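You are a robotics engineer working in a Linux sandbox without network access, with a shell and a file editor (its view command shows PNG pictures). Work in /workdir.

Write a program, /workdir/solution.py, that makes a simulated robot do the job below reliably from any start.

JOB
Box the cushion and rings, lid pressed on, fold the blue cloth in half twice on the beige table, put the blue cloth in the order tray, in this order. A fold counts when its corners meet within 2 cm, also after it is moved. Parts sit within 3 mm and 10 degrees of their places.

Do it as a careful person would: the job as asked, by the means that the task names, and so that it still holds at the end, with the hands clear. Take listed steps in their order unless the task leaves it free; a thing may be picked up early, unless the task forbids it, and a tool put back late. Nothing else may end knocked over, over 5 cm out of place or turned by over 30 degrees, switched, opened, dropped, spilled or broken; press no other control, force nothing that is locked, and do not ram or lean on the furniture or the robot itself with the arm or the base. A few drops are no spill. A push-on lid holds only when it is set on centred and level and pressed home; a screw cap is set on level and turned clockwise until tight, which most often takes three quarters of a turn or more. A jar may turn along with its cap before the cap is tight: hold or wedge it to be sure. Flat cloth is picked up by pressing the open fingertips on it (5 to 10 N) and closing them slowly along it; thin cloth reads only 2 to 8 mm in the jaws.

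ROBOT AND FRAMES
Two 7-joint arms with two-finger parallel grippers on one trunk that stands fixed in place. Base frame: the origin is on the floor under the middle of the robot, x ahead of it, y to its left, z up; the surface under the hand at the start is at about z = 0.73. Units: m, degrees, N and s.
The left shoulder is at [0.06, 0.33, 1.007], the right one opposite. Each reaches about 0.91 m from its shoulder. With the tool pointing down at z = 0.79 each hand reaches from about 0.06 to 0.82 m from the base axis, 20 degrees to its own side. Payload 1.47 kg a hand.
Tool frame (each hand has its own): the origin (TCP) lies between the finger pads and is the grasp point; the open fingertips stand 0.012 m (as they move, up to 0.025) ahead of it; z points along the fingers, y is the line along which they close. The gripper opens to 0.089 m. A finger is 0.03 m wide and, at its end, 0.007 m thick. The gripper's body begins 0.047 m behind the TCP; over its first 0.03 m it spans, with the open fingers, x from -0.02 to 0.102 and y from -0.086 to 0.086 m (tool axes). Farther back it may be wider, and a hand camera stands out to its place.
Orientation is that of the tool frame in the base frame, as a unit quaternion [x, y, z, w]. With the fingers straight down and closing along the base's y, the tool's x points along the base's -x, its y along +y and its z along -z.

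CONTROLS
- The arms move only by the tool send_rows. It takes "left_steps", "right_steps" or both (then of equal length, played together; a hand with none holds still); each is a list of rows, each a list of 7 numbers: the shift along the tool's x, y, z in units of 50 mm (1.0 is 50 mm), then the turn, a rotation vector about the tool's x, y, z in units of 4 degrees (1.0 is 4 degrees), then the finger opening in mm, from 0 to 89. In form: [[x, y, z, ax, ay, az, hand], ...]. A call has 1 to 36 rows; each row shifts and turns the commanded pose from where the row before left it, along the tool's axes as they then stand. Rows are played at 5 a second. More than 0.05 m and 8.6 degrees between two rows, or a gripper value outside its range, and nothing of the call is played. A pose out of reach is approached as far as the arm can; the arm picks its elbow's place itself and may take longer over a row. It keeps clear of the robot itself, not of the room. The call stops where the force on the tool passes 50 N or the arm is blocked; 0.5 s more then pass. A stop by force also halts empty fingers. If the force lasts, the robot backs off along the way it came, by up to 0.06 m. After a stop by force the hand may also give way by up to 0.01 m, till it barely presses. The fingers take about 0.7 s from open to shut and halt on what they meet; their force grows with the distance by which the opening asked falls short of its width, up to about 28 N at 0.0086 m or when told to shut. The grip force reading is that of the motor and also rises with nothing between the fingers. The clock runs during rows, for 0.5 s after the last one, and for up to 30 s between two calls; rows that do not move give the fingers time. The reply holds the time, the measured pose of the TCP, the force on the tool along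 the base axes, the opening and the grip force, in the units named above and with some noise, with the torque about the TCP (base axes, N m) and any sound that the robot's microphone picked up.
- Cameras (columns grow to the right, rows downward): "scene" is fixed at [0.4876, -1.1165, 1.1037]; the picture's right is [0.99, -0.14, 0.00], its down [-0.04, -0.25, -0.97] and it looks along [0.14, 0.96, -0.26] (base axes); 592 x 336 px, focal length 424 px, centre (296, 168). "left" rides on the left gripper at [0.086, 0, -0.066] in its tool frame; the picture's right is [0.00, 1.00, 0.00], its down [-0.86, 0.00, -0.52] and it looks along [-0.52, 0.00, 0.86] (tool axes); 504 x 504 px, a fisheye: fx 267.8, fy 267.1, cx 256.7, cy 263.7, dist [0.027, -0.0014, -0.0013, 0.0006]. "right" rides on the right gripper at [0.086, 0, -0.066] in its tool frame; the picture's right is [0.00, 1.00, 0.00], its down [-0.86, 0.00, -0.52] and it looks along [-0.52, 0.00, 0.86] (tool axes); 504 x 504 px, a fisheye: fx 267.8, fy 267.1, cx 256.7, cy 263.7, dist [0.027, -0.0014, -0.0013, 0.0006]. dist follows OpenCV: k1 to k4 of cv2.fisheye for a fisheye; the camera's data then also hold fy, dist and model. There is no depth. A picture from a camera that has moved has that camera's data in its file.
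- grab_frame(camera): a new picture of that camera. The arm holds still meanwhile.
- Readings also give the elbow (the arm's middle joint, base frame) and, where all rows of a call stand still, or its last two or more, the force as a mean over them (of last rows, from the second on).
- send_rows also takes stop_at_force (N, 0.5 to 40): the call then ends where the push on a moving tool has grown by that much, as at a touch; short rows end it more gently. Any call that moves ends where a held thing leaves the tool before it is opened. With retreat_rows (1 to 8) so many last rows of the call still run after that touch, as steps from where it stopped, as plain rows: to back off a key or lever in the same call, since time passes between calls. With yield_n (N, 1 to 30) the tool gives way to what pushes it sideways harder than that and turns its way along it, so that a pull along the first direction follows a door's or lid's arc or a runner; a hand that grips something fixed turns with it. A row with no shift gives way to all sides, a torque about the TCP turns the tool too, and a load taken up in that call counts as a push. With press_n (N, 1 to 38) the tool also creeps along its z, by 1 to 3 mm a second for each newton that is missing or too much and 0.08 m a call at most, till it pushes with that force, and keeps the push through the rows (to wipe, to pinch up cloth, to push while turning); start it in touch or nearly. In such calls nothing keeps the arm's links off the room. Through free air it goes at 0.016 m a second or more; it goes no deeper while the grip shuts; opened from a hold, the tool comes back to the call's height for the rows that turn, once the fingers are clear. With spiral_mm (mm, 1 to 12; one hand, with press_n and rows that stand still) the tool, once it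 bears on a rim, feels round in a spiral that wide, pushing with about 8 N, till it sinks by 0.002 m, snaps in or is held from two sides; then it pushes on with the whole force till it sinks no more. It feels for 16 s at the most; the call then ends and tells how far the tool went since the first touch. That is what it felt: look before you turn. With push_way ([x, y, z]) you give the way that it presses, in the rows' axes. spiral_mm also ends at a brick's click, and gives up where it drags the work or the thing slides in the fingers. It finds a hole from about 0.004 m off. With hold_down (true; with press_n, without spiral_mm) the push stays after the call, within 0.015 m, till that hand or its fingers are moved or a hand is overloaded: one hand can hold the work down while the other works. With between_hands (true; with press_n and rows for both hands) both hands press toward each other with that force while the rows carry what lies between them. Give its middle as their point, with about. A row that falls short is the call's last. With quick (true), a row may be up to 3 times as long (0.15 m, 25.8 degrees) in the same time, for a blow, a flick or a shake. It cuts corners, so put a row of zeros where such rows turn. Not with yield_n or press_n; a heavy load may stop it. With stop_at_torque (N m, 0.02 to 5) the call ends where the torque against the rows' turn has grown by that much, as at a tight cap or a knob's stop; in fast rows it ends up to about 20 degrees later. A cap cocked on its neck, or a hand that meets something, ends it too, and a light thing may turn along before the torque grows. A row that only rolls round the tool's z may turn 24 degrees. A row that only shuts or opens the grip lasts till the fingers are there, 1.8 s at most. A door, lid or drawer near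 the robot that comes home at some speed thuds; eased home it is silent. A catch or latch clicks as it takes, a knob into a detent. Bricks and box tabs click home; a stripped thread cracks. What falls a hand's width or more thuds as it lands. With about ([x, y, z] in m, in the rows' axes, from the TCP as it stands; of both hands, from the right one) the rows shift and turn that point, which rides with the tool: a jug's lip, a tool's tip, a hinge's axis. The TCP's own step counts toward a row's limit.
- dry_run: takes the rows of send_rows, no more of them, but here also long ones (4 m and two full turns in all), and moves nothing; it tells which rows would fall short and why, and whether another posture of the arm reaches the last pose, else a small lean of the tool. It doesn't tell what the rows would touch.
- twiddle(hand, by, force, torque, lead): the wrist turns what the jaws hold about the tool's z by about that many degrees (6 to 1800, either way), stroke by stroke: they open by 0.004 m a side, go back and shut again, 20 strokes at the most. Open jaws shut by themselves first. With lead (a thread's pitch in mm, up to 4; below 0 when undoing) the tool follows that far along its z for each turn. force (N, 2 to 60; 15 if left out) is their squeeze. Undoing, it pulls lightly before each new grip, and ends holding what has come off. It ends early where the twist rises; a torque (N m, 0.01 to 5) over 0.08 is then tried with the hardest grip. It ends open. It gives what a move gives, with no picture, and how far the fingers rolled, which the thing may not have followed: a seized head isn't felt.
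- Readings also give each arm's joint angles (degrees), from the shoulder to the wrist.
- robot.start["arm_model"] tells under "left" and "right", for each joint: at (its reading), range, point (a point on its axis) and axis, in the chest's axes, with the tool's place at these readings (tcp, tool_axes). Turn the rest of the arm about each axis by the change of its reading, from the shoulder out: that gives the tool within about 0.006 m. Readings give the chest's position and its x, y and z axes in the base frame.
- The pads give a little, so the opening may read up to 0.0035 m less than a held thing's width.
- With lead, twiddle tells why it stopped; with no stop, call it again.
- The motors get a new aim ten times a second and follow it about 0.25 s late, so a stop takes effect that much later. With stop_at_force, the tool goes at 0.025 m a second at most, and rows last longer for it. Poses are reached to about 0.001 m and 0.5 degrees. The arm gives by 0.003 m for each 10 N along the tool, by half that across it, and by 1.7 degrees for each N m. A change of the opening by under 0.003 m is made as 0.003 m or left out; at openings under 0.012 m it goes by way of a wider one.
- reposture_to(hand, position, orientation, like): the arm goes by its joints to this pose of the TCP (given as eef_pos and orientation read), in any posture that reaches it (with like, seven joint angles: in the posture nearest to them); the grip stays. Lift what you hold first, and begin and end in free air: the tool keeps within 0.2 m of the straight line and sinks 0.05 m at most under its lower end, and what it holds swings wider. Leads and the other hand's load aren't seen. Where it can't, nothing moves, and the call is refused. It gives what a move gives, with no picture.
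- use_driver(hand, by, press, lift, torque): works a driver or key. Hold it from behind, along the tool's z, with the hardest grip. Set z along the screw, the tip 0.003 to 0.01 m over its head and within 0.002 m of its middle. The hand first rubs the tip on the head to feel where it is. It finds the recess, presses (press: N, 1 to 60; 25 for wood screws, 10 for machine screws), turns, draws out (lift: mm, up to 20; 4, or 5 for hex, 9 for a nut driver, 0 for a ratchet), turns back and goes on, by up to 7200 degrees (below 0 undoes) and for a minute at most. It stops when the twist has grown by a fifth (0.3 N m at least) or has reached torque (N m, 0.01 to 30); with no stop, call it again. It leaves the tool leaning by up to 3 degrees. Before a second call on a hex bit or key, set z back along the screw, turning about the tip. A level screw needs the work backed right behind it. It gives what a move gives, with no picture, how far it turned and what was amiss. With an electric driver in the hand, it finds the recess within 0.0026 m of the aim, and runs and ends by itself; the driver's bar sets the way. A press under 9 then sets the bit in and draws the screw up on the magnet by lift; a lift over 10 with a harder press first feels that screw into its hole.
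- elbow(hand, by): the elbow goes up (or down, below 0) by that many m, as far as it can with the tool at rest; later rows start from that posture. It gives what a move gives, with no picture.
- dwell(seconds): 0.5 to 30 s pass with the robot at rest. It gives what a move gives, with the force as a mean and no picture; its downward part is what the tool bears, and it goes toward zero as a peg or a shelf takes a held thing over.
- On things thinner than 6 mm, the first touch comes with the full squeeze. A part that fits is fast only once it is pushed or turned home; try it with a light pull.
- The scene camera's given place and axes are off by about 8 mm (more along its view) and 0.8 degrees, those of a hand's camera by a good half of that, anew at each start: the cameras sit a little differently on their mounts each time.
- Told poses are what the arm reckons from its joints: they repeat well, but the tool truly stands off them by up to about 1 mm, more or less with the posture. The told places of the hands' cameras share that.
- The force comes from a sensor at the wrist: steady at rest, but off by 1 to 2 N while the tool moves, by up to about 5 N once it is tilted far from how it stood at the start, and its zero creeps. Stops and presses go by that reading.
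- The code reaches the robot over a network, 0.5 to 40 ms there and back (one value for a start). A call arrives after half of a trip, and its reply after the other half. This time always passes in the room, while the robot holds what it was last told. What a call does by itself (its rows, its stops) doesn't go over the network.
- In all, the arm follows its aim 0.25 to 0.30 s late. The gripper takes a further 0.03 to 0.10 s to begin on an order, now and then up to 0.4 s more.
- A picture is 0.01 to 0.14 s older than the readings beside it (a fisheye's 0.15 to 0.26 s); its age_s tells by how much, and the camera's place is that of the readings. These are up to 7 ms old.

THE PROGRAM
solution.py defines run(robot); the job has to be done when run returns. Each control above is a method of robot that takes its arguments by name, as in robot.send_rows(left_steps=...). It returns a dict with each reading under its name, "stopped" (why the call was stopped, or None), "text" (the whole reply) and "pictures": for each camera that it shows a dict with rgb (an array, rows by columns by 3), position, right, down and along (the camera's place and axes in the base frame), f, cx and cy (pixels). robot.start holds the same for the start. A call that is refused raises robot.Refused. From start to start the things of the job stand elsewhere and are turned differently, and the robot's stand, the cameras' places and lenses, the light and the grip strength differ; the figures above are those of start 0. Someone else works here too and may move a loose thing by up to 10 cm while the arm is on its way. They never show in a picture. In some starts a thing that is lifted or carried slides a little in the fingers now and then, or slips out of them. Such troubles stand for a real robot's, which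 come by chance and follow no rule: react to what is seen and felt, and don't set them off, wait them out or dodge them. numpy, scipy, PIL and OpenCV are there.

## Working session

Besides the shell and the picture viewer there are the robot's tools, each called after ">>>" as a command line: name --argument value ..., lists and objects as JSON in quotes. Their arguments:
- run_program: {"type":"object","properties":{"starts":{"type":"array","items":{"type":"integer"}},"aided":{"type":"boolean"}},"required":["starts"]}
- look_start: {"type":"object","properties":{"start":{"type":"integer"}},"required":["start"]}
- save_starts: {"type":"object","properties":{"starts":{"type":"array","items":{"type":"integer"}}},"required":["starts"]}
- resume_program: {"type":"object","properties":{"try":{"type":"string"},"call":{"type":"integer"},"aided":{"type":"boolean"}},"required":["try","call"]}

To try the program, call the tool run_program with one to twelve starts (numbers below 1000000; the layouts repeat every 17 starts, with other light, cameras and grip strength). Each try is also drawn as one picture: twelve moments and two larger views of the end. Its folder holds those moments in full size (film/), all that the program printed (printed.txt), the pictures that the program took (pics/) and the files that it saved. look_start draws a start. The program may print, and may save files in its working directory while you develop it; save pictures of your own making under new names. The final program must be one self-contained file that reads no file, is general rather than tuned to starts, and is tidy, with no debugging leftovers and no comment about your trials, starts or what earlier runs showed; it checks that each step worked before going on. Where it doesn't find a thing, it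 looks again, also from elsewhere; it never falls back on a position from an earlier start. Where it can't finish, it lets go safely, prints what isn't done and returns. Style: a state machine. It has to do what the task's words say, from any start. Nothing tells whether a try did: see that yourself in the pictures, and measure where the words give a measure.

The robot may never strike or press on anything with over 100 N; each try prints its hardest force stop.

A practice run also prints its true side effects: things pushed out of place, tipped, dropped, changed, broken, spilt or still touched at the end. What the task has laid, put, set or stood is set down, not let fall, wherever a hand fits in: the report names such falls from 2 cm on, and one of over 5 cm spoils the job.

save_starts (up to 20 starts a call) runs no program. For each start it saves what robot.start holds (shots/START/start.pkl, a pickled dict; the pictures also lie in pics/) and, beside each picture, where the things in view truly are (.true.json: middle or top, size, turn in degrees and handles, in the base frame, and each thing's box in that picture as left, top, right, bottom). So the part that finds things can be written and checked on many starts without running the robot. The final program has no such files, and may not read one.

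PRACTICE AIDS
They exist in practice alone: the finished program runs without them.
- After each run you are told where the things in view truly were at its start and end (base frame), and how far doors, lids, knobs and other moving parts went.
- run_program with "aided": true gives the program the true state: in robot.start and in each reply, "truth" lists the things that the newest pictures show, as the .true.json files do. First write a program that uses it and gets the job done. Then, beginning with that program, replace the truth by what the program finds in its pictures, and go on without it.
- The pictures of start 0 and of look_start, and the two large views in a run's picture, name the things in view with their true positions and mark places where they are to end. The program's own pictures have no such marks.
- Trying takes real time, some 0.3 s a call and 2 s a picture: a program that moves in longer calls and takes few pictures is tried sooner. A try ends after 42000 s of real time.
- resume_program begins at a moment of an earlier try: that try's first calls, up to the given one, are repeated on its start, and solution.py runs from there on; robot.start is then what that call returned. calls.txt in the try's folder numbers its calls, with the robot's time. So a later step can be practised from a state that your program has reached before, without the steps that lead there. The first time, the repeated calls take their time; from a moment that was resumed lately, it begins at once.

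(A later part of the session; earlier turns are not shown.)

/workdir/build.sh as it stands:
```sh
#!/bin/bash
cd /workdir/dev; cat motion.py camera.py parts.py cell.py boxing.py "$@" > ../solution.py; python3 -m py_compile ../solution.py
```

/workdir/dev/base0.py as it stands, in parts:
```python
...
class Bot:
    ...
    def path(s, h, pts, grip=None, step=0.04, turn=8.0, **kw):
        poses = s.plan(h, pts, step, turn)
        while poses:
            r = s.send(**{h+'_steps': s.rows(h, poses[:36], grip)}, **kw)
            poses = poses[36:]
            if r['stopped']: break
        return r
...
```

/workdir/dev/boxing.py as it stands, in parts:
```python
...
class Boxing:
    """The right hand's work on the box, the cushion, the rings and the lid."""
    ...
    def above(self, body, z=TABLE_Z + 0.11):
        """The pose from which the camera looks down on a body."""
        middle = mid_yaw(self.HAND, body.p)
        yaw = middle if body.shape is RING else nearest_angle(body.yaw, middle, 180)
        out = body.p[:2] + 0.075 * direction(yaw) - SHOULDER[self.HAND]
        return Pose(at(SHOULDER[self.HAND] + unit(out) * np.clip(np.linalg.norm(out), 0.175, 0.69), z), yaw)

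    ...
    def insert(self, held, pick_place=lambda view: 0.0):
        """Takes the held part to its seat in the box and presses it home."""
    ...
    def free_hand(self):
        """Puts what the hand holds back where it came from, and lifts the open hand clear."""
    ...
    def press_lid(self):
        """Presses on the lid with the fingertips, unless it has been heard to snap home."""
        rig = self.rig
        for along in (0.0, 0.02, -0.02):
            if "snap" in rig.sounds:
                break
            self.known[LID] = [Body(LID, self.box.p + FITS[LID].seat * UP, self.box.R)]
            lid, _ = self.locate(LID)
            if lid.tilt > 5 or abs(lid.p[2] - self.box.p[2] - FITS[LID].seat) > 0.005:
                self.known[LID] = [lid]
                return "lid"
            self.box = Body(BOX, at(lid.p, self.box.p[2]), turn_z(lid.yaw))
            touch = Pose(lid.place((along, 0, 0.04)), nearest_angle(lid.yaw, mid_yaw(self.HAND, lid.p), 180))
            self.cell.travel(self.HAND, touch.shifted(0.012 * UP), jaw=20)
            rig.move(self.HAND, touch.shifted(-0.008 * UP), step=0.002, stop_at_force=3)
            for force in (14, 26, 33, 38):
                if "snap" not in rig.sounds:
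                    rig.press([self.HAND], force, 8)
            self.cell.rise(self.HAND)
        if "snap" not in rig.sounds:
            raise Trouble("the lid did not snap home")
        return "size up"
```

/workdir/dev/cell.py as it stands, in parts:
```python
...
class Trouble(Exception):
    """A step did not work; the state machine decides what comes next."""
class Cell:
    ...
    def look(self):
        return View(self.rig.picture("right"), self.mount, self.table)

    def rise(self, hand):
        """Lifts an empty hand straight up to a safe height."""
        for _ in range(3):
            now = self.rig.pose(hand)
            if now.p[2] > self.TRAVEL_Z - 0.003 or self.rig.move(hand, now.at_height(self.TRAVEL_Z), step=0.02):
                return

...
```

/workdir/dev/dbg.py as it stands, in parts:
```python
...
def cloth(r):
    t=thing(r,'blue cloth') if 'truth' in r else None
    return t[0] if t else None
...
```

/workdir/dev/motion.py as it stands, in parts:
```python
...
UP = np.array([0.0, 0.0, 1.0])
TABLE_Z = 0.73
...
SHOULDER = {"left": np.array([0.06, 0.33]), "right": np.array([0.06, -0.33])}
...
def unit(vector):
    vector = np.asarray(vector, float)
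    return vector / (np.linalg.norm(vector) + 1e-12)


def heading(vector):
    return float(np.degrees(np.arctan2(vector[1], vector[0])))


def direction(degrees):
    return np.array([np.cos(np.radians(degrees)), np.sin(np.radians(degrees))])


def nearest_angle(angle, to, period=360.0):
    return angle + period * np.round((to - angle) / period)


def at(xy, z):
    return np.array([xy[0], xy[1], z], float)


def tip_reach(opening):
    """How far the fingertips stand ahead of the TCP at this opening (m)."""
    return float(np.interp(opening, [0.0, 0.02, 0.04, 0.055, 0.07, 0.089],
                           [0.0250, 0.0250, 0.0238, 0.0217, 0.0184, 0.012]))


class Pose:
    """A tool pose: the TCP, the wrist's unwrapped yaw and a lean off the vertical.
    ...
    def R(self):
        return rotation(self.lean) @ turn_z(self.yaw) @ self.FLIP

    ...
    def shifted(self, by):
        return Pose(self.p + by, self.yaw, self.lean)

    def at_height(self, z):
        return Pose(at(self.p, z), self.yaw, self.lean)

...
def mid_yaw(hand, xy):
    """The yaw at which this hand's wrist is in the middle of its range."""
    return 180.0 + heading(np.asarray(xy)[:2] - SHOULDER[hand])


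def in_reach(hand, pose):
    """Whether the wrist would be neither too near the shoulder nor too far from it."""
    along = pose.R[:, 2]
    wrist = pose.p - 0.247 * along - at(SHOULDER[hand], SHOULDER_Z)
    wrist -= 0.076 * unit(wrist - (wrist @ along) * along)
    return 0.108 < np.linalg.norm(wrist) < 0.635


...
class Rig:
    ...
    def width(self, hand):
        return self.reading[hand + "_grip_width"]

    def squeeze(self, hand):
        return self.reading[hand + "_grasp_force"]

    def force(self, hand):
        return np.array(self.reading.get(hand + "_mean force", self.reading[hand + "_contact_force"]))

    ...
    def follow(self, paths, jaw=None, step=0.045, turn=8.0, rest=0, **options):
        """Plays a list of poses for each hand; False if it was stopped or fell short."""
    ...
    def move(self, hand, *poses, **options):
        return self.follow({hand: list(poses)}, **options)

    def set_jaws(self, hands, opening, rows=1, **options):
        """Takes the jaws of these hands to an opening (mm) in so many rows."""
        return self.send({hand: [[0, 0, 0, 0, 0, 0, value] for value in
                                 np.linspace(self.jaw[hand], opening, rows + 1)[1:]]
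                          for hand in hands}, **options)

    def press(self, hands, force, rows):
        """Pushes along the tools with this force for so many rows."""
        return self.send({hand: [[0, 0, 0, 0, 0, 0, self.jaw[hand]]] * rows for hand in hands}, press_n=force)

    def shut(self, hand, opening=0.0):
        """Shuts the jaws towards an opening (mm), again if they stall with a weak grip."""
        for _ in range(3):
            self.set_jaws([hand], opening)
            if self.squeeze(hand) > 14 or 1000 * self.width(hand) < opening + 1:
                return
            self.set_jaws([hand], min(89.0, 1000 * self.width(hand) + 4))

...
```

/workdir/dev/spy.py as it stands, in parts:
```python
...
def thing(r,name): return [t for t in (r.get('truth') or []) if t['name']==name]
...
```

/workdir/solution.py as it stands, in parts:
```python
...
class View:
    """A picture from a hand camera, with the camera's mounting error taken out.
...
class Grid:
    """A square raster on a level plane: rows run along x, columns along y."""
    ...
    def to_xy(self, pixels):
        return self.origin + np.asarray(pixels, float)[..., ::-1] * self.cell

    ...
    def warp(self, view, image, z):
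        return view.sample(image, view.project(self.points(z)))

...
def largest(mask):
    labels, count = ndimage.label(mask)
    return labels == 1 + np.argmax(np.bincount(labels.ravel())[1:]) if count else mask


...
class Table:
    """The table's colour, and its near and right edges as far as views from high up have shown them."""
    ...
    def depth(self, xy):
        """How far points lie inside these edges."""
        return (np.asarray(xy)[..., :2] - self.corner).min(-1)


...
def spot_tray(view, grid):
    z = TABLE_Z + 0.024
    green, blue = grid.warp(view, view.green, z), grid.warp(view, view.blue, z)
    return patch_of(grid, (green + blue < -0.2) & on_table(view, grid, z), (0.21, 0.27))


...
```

View /workdir/v/a.png

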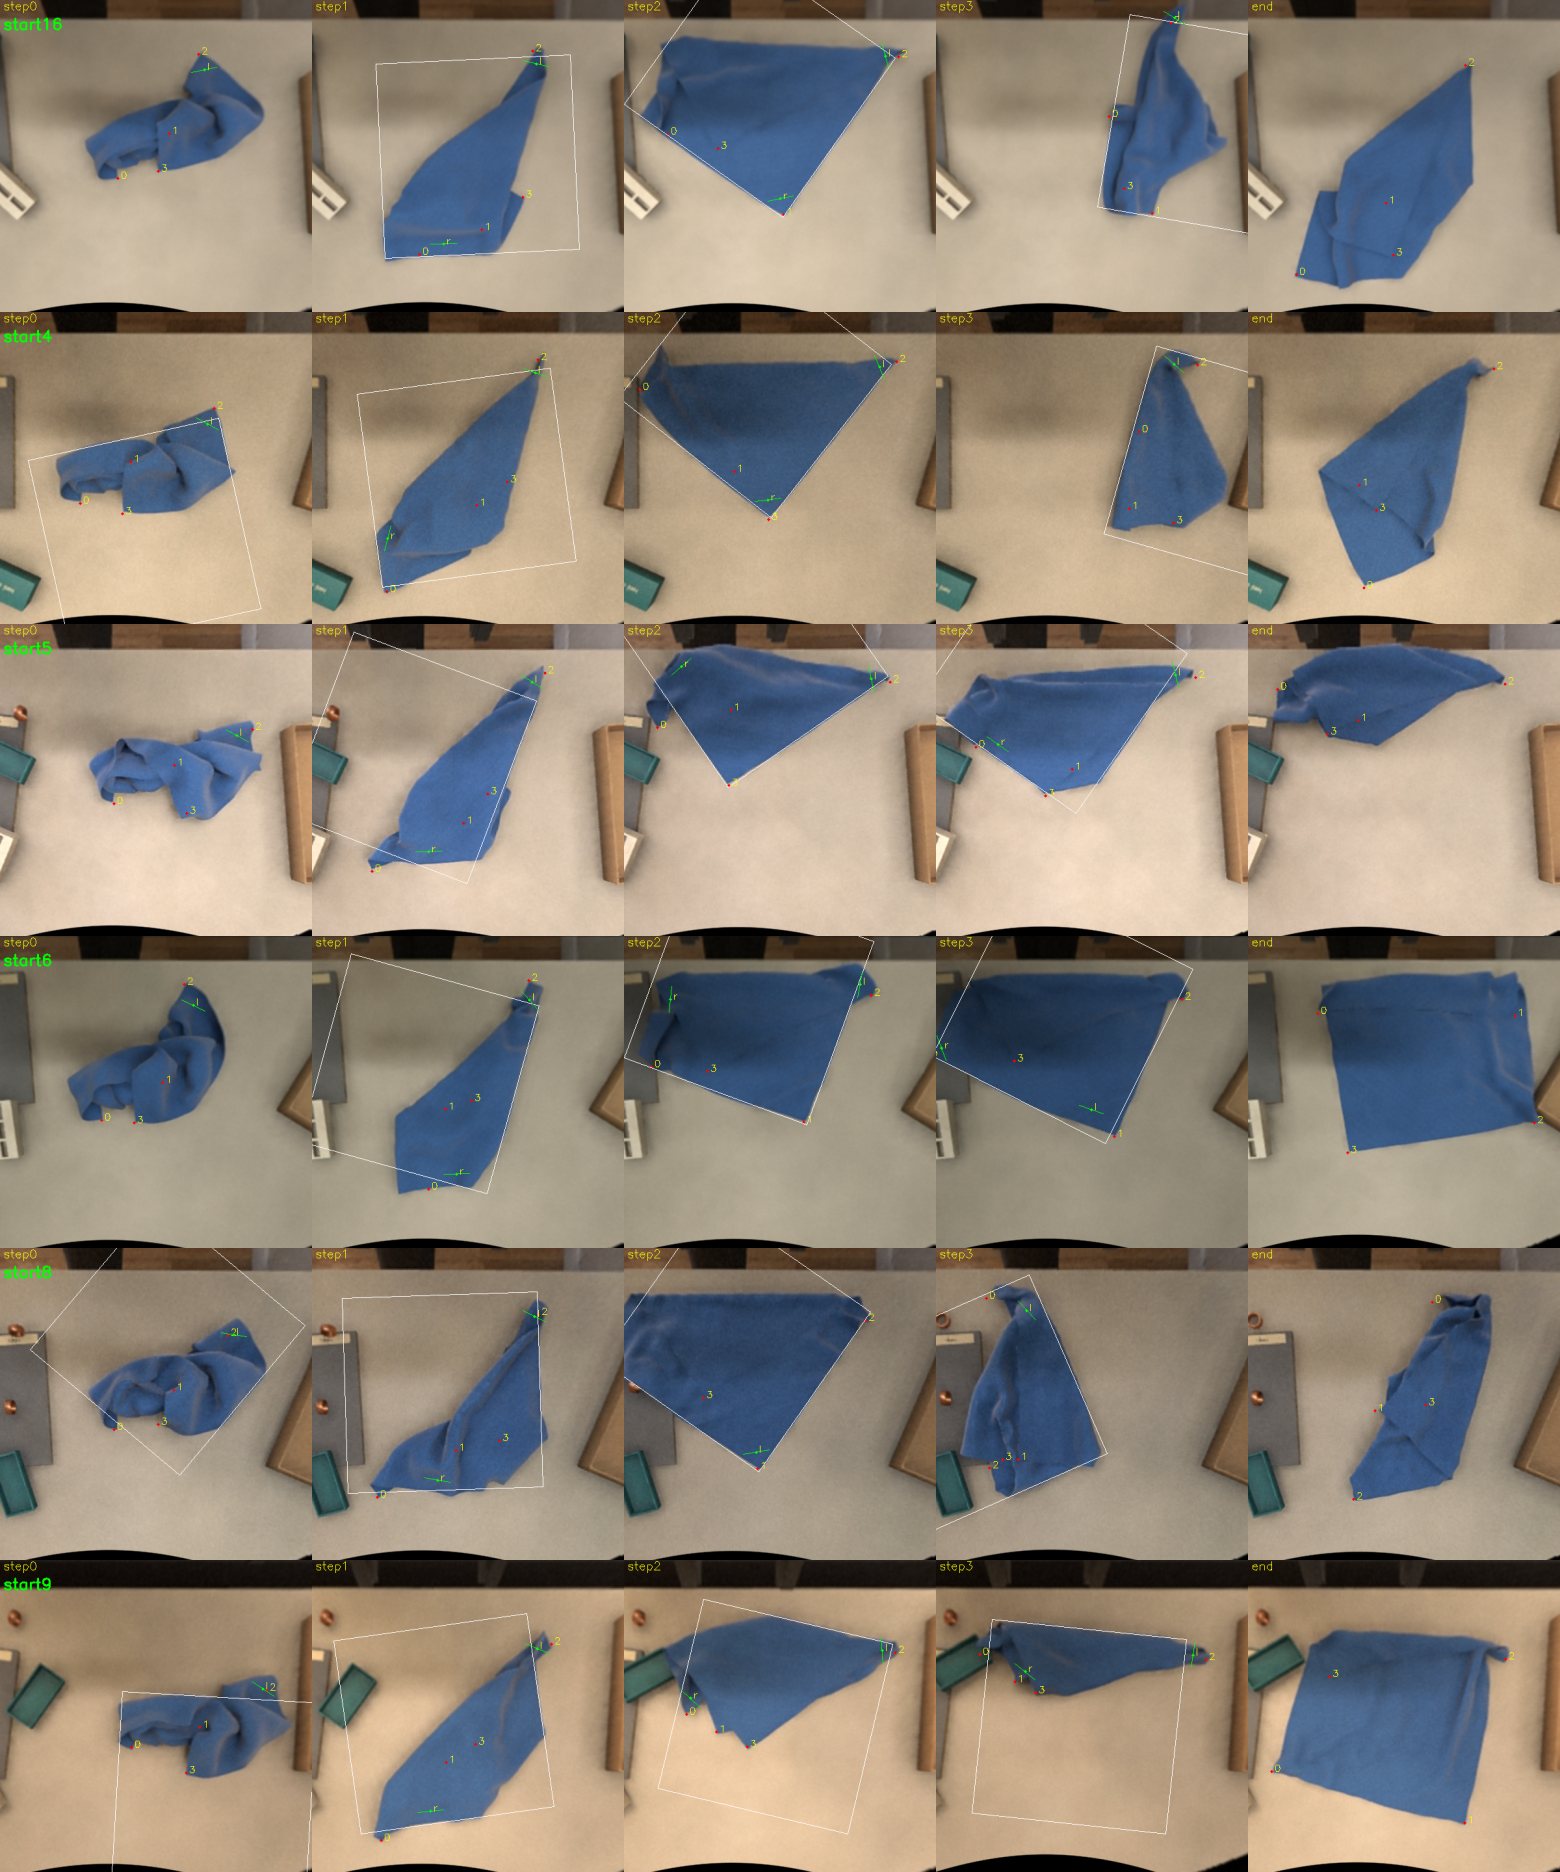

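```bash
cd /workdir
cat > dev/outline.py <<'EOF'


# --------------------------------------------------------------------------
# The cloth's outline
# --------------------------------------------------------------------------

CLOTH_SIDE = 0.30


def cloth_pixels(view):
    return ((view.blue > 0.21) & (view.green > 0.06) & (view.blue > 0.6 * view.green)).astype(np.float32)


class Leg:
    """The straight stretch of an outline that begins at a vertex."""

    def __init__(self, rim):
        away = np.maximum.accumulate(np.linalg.norm(rim - rim[0], axis=1))
        self.length = 0.05
        for _ in range(4):
            points = rim[(away > 0.008) & (away < max(self.length - 0.008, 0.025))]
            self.origin = points.mean(0)
            self.way = np.linalg.svd(points - self.origin, full_matrices=False)[2][0]
            self.way *= np.sign(self.way @ (self.origin - rim[0]))
            off = np.abs((rim - self.origin) @ [-self.way[1], self.way[0]])
            self.length = away[np.argmax((off > 0.006) & (away > 0.015))]


class Corner:
    """A vertex of the outline, with the straight legs on both its sides."""

    def __init__(self, rim, index):
        rim = np.roll(rim, -index, 0)
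        self.p = rim[0]
        self.legs = first, second = Leg(rim), Leg(np.roll(rim[::-1], 1, 0))
        self.inward = unit(first.way + second.way)
        self.angle = (heading(second.way) - heading(first.way)) % 360
        self.sharp = False
        if 55 < self.angle < 125:
            share = np.linalg.solve(np.stack([first.way, -second.way], 1), second.origin - first.origin)[0]
            meet = first.origin + share * first.way
            self.sharp = np.linalg.norm(meet - self.p) < 0.009
            self.p = meet if self.sharp else self.p

    @property
    def clean(self):
        """Whether it looks like one of the cloth's own corners, lying flat."""
        return self.sharp and abs(self.angle - 90) < 13 and min(leg.length for leg in self.legs) > 0.05


class Outline:
    """The cloth as seen from above. Its rim and its corners run anticlockwise."""

    def __init__(self, view, around):
        grid, z = Grid(around, 0.4, 0.001), TABLE_Z + 0.002
        mask = (grid.warp(view, cloth_pixels(view), z) > 0.5) & (view.table.depth(grid.points(z)) > -0.015)
        mask = ndimage.binary_fill_holes(largest(ndimage.binary_opening(mask, iterations=2)))
        self.cover = mask.sum() * grid.cell ** 2 / CLOTH_SIDE ** 2
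        if self.cover < 0.06:
            return
        contour = max(cv2.findContours(mask.astype(np.uint8), cv2.RETR_EXTERNAL, cv2.CHAIN_APPROX_NONE)[0], key=len)
        self.rim = grid.to_xy(contour[:, 0])
        self.inside = grid.to_xy(np.argwhere(mask)[::3, ::-1])
        self.centre = self.inside.mean(0)
        vertices = grid.to_xy(cv2.approxPolyDP(contour, 0.004 / grid.cell, True)[:, 0])
        corners = [Corner(self.rim, np.argmin(np.linalg.norm(self.rim - p, axis=1))) for p in vertices]
        self.corners = [corner for corner in corners if corner.angle < 150]

    def inward(self, point, radius=0.045):
        near = self.inside[np.linalg.norm(self.inside - point, axis=1) < radius]
        return unit((near.mean(0) if len(near) else self.centre) - point)

    def farthest(self, point):
        return self.rim[np.argmax(np.linalg.norm(self.rim - point, axis=1))]

    def hems(self):
        """Pairs of clean corners with a straight side of the cloth's length between them."""
        clean = [corner for corner in self.corners if corner.clean]
        return [(a, b) for a in clean for b in clean
                if abs(np.linalg.norm(b.p - a.p) - CLOTH_SIDE) < 0.035 and a.legs[0].way @ unit(b.p - a.p) > 0.98
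                and b.legs[1].way @ unit(a.p - b.p) > 0.98]
EOF
cat > dev/folding.py <<'EOF'


# --------------------------------------------------------------------------
# Spreading, folding and delivering the cloth
# --------------------------------------------------------------------------

def reaching(hand, tips, yaw):
    """The pose with the shut fingertips at a point, leaning only as far as the reach needs."""
    outward = np.cross(-UP, at(unit(np.asarray(tips)[:2] - SHOULDER[hand]), 0))
    for angle in np.radians(np.arange(0, 62, 2.0)):
        pose = Pose(tips, yaw, angle * outward)
        pose = pose.shifted(-tip_reach(0) * pose.R[:, 2])
        if in_reach(hand, pose, 0.615):
            break
    return pose


class Grip:
    """A place where a hand pinches up a pleat, and the heading of that pleat into the cloth."""

    def __init__(self, xy, inward):
        self.xy, self.inward = np.asarray(xy, float), float(inward)

    @classmethod
    def near(cls, point, inward, inset):
        return cls(point + inset * inward, heading(inward))


class Folding:
    """Both hands' work on the cloth."""

    OPENING = 40
    CLEAR_Z = TABLE_Z + 0.11

    def __init__(self, cell):
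        self.cell, self.rig = cell, cell.rig
        self.held = {}
        self.lane = None
        self.next_tip = None
        self.openings = 0

    # ---- looking ----

    def tips(self, hand):
        pose = self.rig.pose(hand)
        return pose.p + tip_reach(0) * pose.R[:, 2]

    def go(self, paths, **options):
        if not self.rig.follow(paths, **options):
            raise Trouble(self.rig.reading["stopped"] or "a hand cannot reach its place")

    def withdraw(self, goals, **options):
        """Takes empty hands up and over to these poses."""
        for hand in goals:
            self.cell.rise(hand)
        self.go({hand: [goal] for hand, goal in goals.items()}, **options)

    def observe(self):
        """The cloth's outline, from the right hand's camera over the lane."""
        over = self.lane + (0.20, 0)
        for shift in ((0, 0), (0.12, 0), (0, -0.18), (-0.05, 0.1)):
            goals = {"right": reaching("right", at(over + (-0.02, -0.08) + shift, 1.0), 180)}
            if "left" not in self.held:
                goals["left"] = Pose((0.28, 0.40, 1.0), 180)
            self.withdraw(goals, rest=2)
            outline = Outline(self.cell.look(), over)
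            if outline.cover > 0.06:
                return outline
        raise Trouble("the cloth was not found")

    # ---- handling ----

    def wrist_yaw(self, hand, grip, turn):
        """Of the two yaws that fit a grip, the one that leaves the wrist more room for a turn."""
        middle = mid_yaw(hand, grip.xy)
        yaws = [nearest_angle(grip.inward + side, middle) for side in (0, 180)]
        return min(yaws, key=lambda yaw: max(abs(yaw - middle), abs(yaw + turn - middle)))

    def holds(self, hand):
        return self.rig.width(hand) > 0.0015 and self.rig.squeeze(hand) > 12

    def pinch(self, grips, turns):
        """Presses the open fingertips on the cloth and draws them together."""
        rig = self.rig
        yaws = {hand: self.wrist_yaw(hand, grip, turns[hand]) for hand, grip in grips.items()}

        def poses(*heights):
            return {hand: [reaching(hand, at(grips[hand].xy, z), yaws[hand]) for z in heights] for hand in grips}

        self.go(poses(self.CLEAR_Z, TABLE_Z + 0.05), jaw=self.OPENING)
        rig.follow(poses(TABLE_Z + 0.002), step=0.012, stop_at_force=6)
        rig.press(grips, 7, 3)
        rig.set_jaws(grips, 0, 8, press_n=7)
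        for hand in grips:
            self.held[hand] = yaws[hand] - grips[hand].inward
            if rig.squeeze(hand) < 14:
                rig.shut(hand)
        self.go({hand: [rig.pose(hand).shifted(0.025 * UP)] for hand in grips}, step=0.012, rest=1)
        self.check_holds()

    def check_holds(self):
        if not all(self.holds(hand) for hand in self.held):
            raise Trouble("the cloth is not between the fingers")

    def let_go(self, hands):
        """Lowers the pleats to the table and strokes them open."""
        rig = self.rig
        for hand in hands:
            rig.move(hand, rig.pose(hand).shifted((TABLE_Z - 0.004 - self.tips(hand)[2]) * UP),
                     step=0.005, stop_at_force=2.5)
            rig.move(hand, rig.pose(hand).shifted(0.002 * UP))
        rig.set_jaws(hands, self.OPENING, 2)
        for hand in hands:
            del self.held[hand]
        rig.follow({hand: [rig.pose(hand).at_height(Cell.TRAVEL_Z)] for hand in hands}, step=0.025)

    def yaws_for(self, inwards):
        """The yaws at which the held pleats point these ways, as far as the wrists turn."""
        yaws = {}
        for hand, inward in inwards.items():
            now, middle = self.rig.pose(hand).yaw, mid_yaw(hand, self.lane + (0.2, 0))
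            yaws[hand] = np.clip(nearest_angle(inward + self.held[hand], now), middle - 150, middle + 150)
        return yaws

    def stance(self, middle, z, span, across, yaws):
        """Both hands' poses at the ends of a level line, or the one hand's at its middle."""
        side = {"left": 0.5, "right": -0.5}
        return {hand: reaching(hand, at(middle + side[hand] * span * direction(across), z), yaw)
                for hand, yaw in yaws.items()}

    def play(self, stances, **options):
        self.go({hand: [stance[hand] for stance in stances] for hand in stances[0]}, **options)

    def hang(self, middle, length, across, yaws):
        """Lifts the cloth clear of the table and takes it to a place; gives the hands' span."""
        tips = [self.tips(hand)[:2] for hand in yaws]
        start, line = np.mean(tips, axis=0), tips[0] - tips[-1]
        span, was = np.linalg.norm(line), nearest_angle(heading(line), across)
        now = {hand: self.rig.pose(hand).yaw for hand in yaws}
        top = TABLE_Z + length + 0.045
        stances = [self.stance(start, TABLE_Z + 0.4 * length, span, was, now)]
        stances += [self.stance(start + share * (middle - start), TABLE_Z + 0.4 * length + min(1, 2 * share) * (
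            top - TABLE_Z - 0.4 * length), span, was + share * (across - was),
            {hand: now[hand] + share * (yaws[hand] - now[hand]) for hand in yaws})
            for share in np.linspace(0, 1, 7)[1:]]
        self.play(stances, step=0.035, rest=3)
        self.check_holds()
        return span

    def stretch(self, middle, span, across, yaws):
        """Draws the hands apart till the cloth between them is taut; gives their span."""
        z = self.tips("left")[2]

        def tension():
            return (self.rig.force("right") - self.rig.force("left"))[:2] @ direction(across) / 2

        for _ in range(12):
            before, span = tension(), span + 0.01
            self.play([self.stance(middle, z, span, across, yaws)], rest=3)
            if tension() > before + 0.4:
                break
        return span - 0.005

    def lay(self, end, way, length, across, inwards, taut=False):
        """Hangs the cloth up and trails it onto the table, the hands moving one way to an end."""
        yaws, way = self.yaws_for(inwards), direction(way)
        run = length + 0.09
        span = self.hang(end - run * way, length, across, yaws)
        if taut:
            span = self.stretch(end - run * way, span, across, yaws)
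        self.play([self.stance(end - left * way, TABLE_Z + height, span, across, yaws) for left, height in (
            (run, length + 0.015), (run - 0.07, length - 0.025), (0.025, 0.018), (0, 0.014))], step=0.028)
        self.check_holds()

    def free_hands(self):
        """Lays down whatever the hands still hold."""
        if self.held:
            self.let_go(list(self.held))

    # ---- states ----

    def find_lane(self):
        """Finds the tray, and the near end of the free lane between it and the board."""
        cell = self.cell
        cell.tray = None
        for x, y in ((0.42, 0.14), (0.50, 0.20), (0.36, 0.20), (0.45, 0.04)):
            self.withdraw({"left": Pose((0.26, 0.40, 1.03), 180), "right": reaching("right", (x, y, 1.02), 200)},
                          jaw=self.OPENING, rest=2)
            view = cell.look()
            cell.tray = spot_tray(view, Grid((0.45, 0.38), 0.33, 0.0015))
            if cell.tray:
                left, right = cell.tray.corners[:, 1].min(), cell.board.corners[:, 1].max()
                self.lane = np.array([cell.table.corner[0], min((left + right) / 2, left - 0.18)])
                return "size up"
        raise Trouble("the tray was not found")

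    def size_up(self):
        self.outline = outline = self.observe()
        hems = outline.hems()
        if outline.cover > 0.85 and any(min(a.legs[1].length, b.legs[0].length) > 0.19 for a, b in hems):
            return "first fold"
        return "turn out" if hems else "draw out"

    def draw_out(self):
        """Hangs the cloth by a corner and trails it out along its diagonal."""
        outline = self.outline
        near = SHOULDER["left"] if self.next_tip is None else self.next_tip
        tip = outline.rim[np.argmin(np.linalg.norm(outline.rim - near, axis=1))] if self.next_tip is None \
            else outline.farthest(self.next_tip)
        self.next_tip, self.openings = None, 0
        grip = Grip.near(tip, outline.inward(tip), 0.027)
        self.withdraw({"right": Cell.PARK["right"]})
        self.pinch({"left": grip}, {"left": nearest_angle(-32, grip.inward) - grip.inward})
        self.lay(self.lane + (0.07, 0.12), 148, 0.385, 90, {"left": -32})
        return "open"

    def open_out(self):
        """With one corner in the left hand, takes a neighbouring corner, or brings one to light."""
        outline, held = self.observe(), self.tips("left")[:2]
        self.check_holds()
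        neighbours = [corner for corner in outline.corners
                      if corner.clean and 0.245 < np.linalg.norm(corner.p - held) < 0.31
                      and max(leg.way @ unit(held - corner.p) for leg in corner.legs) > 0.95]
        if neighbours:
            corner = max(neighbours, key=lambda corner: min(leg.length for leg in corner.legs))
            return self.spread({"right": Grip.near(corner.p, corner.inward, 0.028)})
        self.openings += 1
        if self.openings > 2:
            self.next_tip = held
            self.let_go(["left"])
            return "size up"
        tail = outline.farthest(held)
        ring = outline.rim[np.abs(np.linalg.norm(outline.rim - tail, axis=1) - 0.095) < 0.002]
        point = ring[np.argmax(np.linalg.norm(ring - held, axis=1))]
        grip = Grip.near(point, outline.inward(point, 0.03), 0.02)
        turn = nearest_angle(90 - heading(held - grip.xy), 0)
        self.pinch({"right": grip}, {"right": turn})
        self.lay(self.lane + (0.07, -0.03), 180, 0.24, 90, {"left": -75, "right": grip.inward + turn}, taut=True)
        self.let_go(["right"])
        return "open"

    def turn_out(self):
        ends = max(self.outline.hems(), key=lambda hem: abs(hem[0].p[1] - hem[1].p[1]))
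        return self.spread({hand: Grip.near(corner.p, corner.inward, 0.028)
                            for hand, corner in zip(("right", "left"), sorted(ends, key=lambda end: end.p[1]))})

    def spread(self, grips):
        """Hangs the cloth by two neighbouring corners and trails it out flat."""
        left = grips["left"].xy if "left" in grips else self.tips("left")[:2]
        outward = np.cross(at(left - grips["right"].xy, 0), at(direction(grips["right"].inward), 0))[2] > 0
        inwards = {"left": -135, "right": 135} if outward else {"left": -45, "right": 45}
        self.pinch(grips, {hand: nearest_angle(inwards[hand] - grip.inward, 0) for hand, grip in grips.items()})
        self.lay(self.lane + (0.36 if outward else 0.07, 0), 0 if outward else 180, 0.275, 90, inwards, taut=True)
        self.let_go(["left", "right"])
        return "size up"
EOF
python3 - <<'EOF'
s=open('/workdir/dev/motion.py').read()
s=s.replace("def in_reach(hand, pose):","def in_reach(hand, pose, farthest=0.635):").replace("< 0.635\n","< farthest\n")
open('/workdir/dev/motion.py','w').write(s)
s=open('/workdir/dev/boxing.py').read()
s=s.replace('return "size up"','return "lane"')
open('/workdir/dev/boxing.py','w').write(s)
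EOF
sed -i 's/cell.py boxing.py/outline.py cell.py boxing.py folding.py/' build.sh
cat > dev/spyc.py <<'EOF'
TOP={'n':0,'im':None}
def cloth_of(r):
    t=thing(r,'blue cloth'); return t[0] if t else None
def tpx(q): return (int((q[1]-TOP['c'][1])*1000+260),int((q[0]-TOP['c'][0])*1000+240))
def tsave(): cv2.imwrite(f"top{TOP['n']:02d}.png",TOP['im'])
def _obs(s,rig,o,*a):
    pic=SPY['pics'][-1][2]; v=View(pic,s.cell.mount,s.cell.table); TOP['c']=c=s.lane+(0.22,TOP.get('dy',0)); g=Grid(c,0.26,0.001)
    im=g.warp(v,v.rgb,0.732)[20:500,:,::-1].copy(); TOP['im']=im; TOP['n']+=1
    for k in o.corners:
        if k.clean:
            for l in k.legs: cv2.line(im,tpx(k.p),tpx(k.p+l.way*l.length),(255,255,255),1)
    t=cloth_of(rig.frame); m=f'top{TOP["n"]} cover {o.cover:.2f} hems {len(o.hems())}'
    if t:
        C=np.array(t['own_corners'])
        for i,q in enumerate(C): cv2.circle(im,tpx(q),3,(0,0,255),-1); cv2.putText(im,str(i),(tpx(q)[0]+4,tpx(q)[1]),0,0.6,(0,255,255),2)
        m+=f" open {t['lies_open']} top {t['top_z']} sides {(np.linalg.norm(C-np.roll(C,1,0),axis=1)*1000).round().astype(int)}"
    cv2.putText(im,f"{TOP['n']} {TOP.get('st','')}",(5,20),0,0.8,(0,255,255),2); tsave()
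    return m
spy(Folding,'observe',_obs)
_pinch=Folding.pinch
def pinch(self,grips,*a,**k):
    for h,g in grips.items():
        d=direction(g.inward+90)*0.02; cv2.line(TOP['im'],tpx(g.xy-d),tpx(g.xy+d),(0,255,0),2); cv2.putText(TOP['im'],h[0],tpx(g.xy+0.012),0,0.6,(0,255,0),2)
    tsave()
    try: return _pinch(self,grips,*a,**k)
    finally: print(f"{self.rig.reading['time']:6.1f} pinch",[(h,self.rig.width(h),self.rig.squeeze(h),round(self.rig.pose(h).yaw)) for h in grips])
Folding.pinch=pinch
spy(Folding,'stretch',lambda s,rig,r,*a:f"{a[1]:.3f} -> {r:.3f} w {rig.width('left')} {rig.width('right')}")
def _lane(s,rig,r,*a):
    t=[x for x in thing(rig.frame,'order tray')]; T=s.cell.tray
    return f"lane {s.lane.round(3)} tray {T.middle.round(3)} {T.half.round(3)} {T.yaw%90:.1f}"+(f" true {t[0].get('top',t[0].get('centre'))} {t[0]['yaw']%90}" if t else '')
spy(Folding,'find_lane',_lane)
EOF
cat > dev/c1.py <<'EOF'
def run(robot):
    sys.stdout=open('log.txt','w',1)
    cell=Cell(robot); B=Boxing(cell); F=Folding(cell); rig=cell.rig
    SA={'survey':B.survey,'set box':B.set_box,'calibrate':B.calibrate,'cushion':B.put_cushion,'ring':B.put_ring,'lid':B.put_lid,'press':B.press_lid}
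    SC={'lane':F.find_lane,'size up':F.size_up,'draw out':F.draw_out,'open':F.open_out,'turn out':F.turn_out}
    st='survey'; n=0
    while st in SA and n<6:
        try:
            print('STATE',st); st=SA[st]()
        except Trouble as e:
            print('TROUBLE',e); n+=1; B.free_hand()
    print('ENDA',st,round(time.time()-T0)); st='lane'; SPY['pics']=[]
    print('CTX',repr((cell.mount.tolist(),cell.table.colour.tolist(),cell.table.corner.tolist(),(cell.board.middle.tolist(),*(2*cell.board.half).tolist(),cell.board.yaw))))
    while st in SC and TOP['n']<8 and n<14:
        try:
            print('STATE',st); TOP['st']=st; st=SC[st]()
        except Trouble as e:
            print('TROUBLE',e); n+=1; F.free_hands(); st='size up' if F.lane is not None else 'lane'
    print('END',st,round(time.time()-T0))
    pickle.dump(SPY['pics'],open('spy.pkl','wb'))
    sys.stdout=sys.__stdout__
EOF
./build.sh && python3 - <<'EOF'
import sys,pickle; sys.path.insert(0,'/workdir')
from solution import *
import glob,json
from PIL import Image
# offline check of Outline on an old run's pictures
T=Table(); T.corner=np.array([0.25,-0.4])
for f in sorted(glob.glob('/workdir/runs/009_start4/pics/*right.json')):
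    c=json.load(open(f)); c['rgb']=np.array(Image.open(f[:-4]+'png').convert('RGB'))
    v=View(c,np.zeros(6),T); o=Outline(v,(0.45,0.13)); print(round(o.cover,2),[(k.p.round(2).tolist(),round(k.angle),k.clean,[round(float(l.length),2) for l in k.legs]) for k in o.corners if k.angle<120],len(o.hems()))
EOF
```

```text
0.29 [([0.48, 0.28], 58, False, [0.03, 0.11]), ([0.36, 0.23], 74, False, [0.1, 0.11]), ([0.44, -0.01], 80, np.True_, [0.07, 0.16]), ([0.51, 0.01], 96, np.True_, [0.07, 0.06])] 0
0.29 [([0.37, 0.23], 81, np.False_, [0.09, 0.1]), ([0.36, 0.23], 79, np.True_, [0.09, 0.11]), ([0.43, -0.0], 97, np.False_, [0.07, 0.11]), ([0.43, -0.01], 101, np.True_, [0.06, 0.1]), ([0.49, -0.01], 76, np.False_, [0.05, 0.06]), ([0.51, 0.09], 90, np.False_, [0.1, 0.03]), ([0.52, 0.09], 90, np.False_, [0.09, 0.04]), ([0.46, 0.25], 113, False, [0.1, 0.11]), ([0.44, 0.25], 115, np.False_, [0.09, 0.11])] 0
0.43 [([0.28, 0.25], 34, False, [0.3, 0.28]), ([0.3, 0.24], 34, False, [0.27, 0.26]), ([0.64, 0.01], 73, False, [0.15, 0.1])] 0
0.6 [([0.34, -0.08], 109, False, [0.19, 0.08]), ([0.53, 0.12], 88, np.True_, [0.31, 0.22]), ([0.29, 0.31], 50, False, [0.35, 0.31]), ([0.28, 0.31], 50, False, [0.34, 0.31]), ([0.27, -0.04], 57, False, [0.07, 0.03]), ([0.32, -0.08], 113, np.False_, [0.11, 0.06])] 0
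0.33 [([0.27, 0.28], 15, False, [0.05, 0.04]), ([0.28, 0.25], 101, np.False_, [0.11, 0.05]), ([0.53, 0.17], 73, np.False_, [0.12, 0.24]), ([0.54, 0.17], 66, np.False_, [0.08, 0.26]), ([0.29, 0.3], 41, False, [0.04, 0.03])] 0
0.51 [([0.28, 0.25], 7, False, [0.16, 0.05]), ([0.46, 0.0], 106, False, [0.18, 0.27]), ([0.64, 0.07], 89, np.True_, [0.12, 0.18]), ([0.59, 0.18], 108, False, [0.04, 0.12]), ([0.3, 0.27], 65, False, [0.03, 0.04])] 0
```

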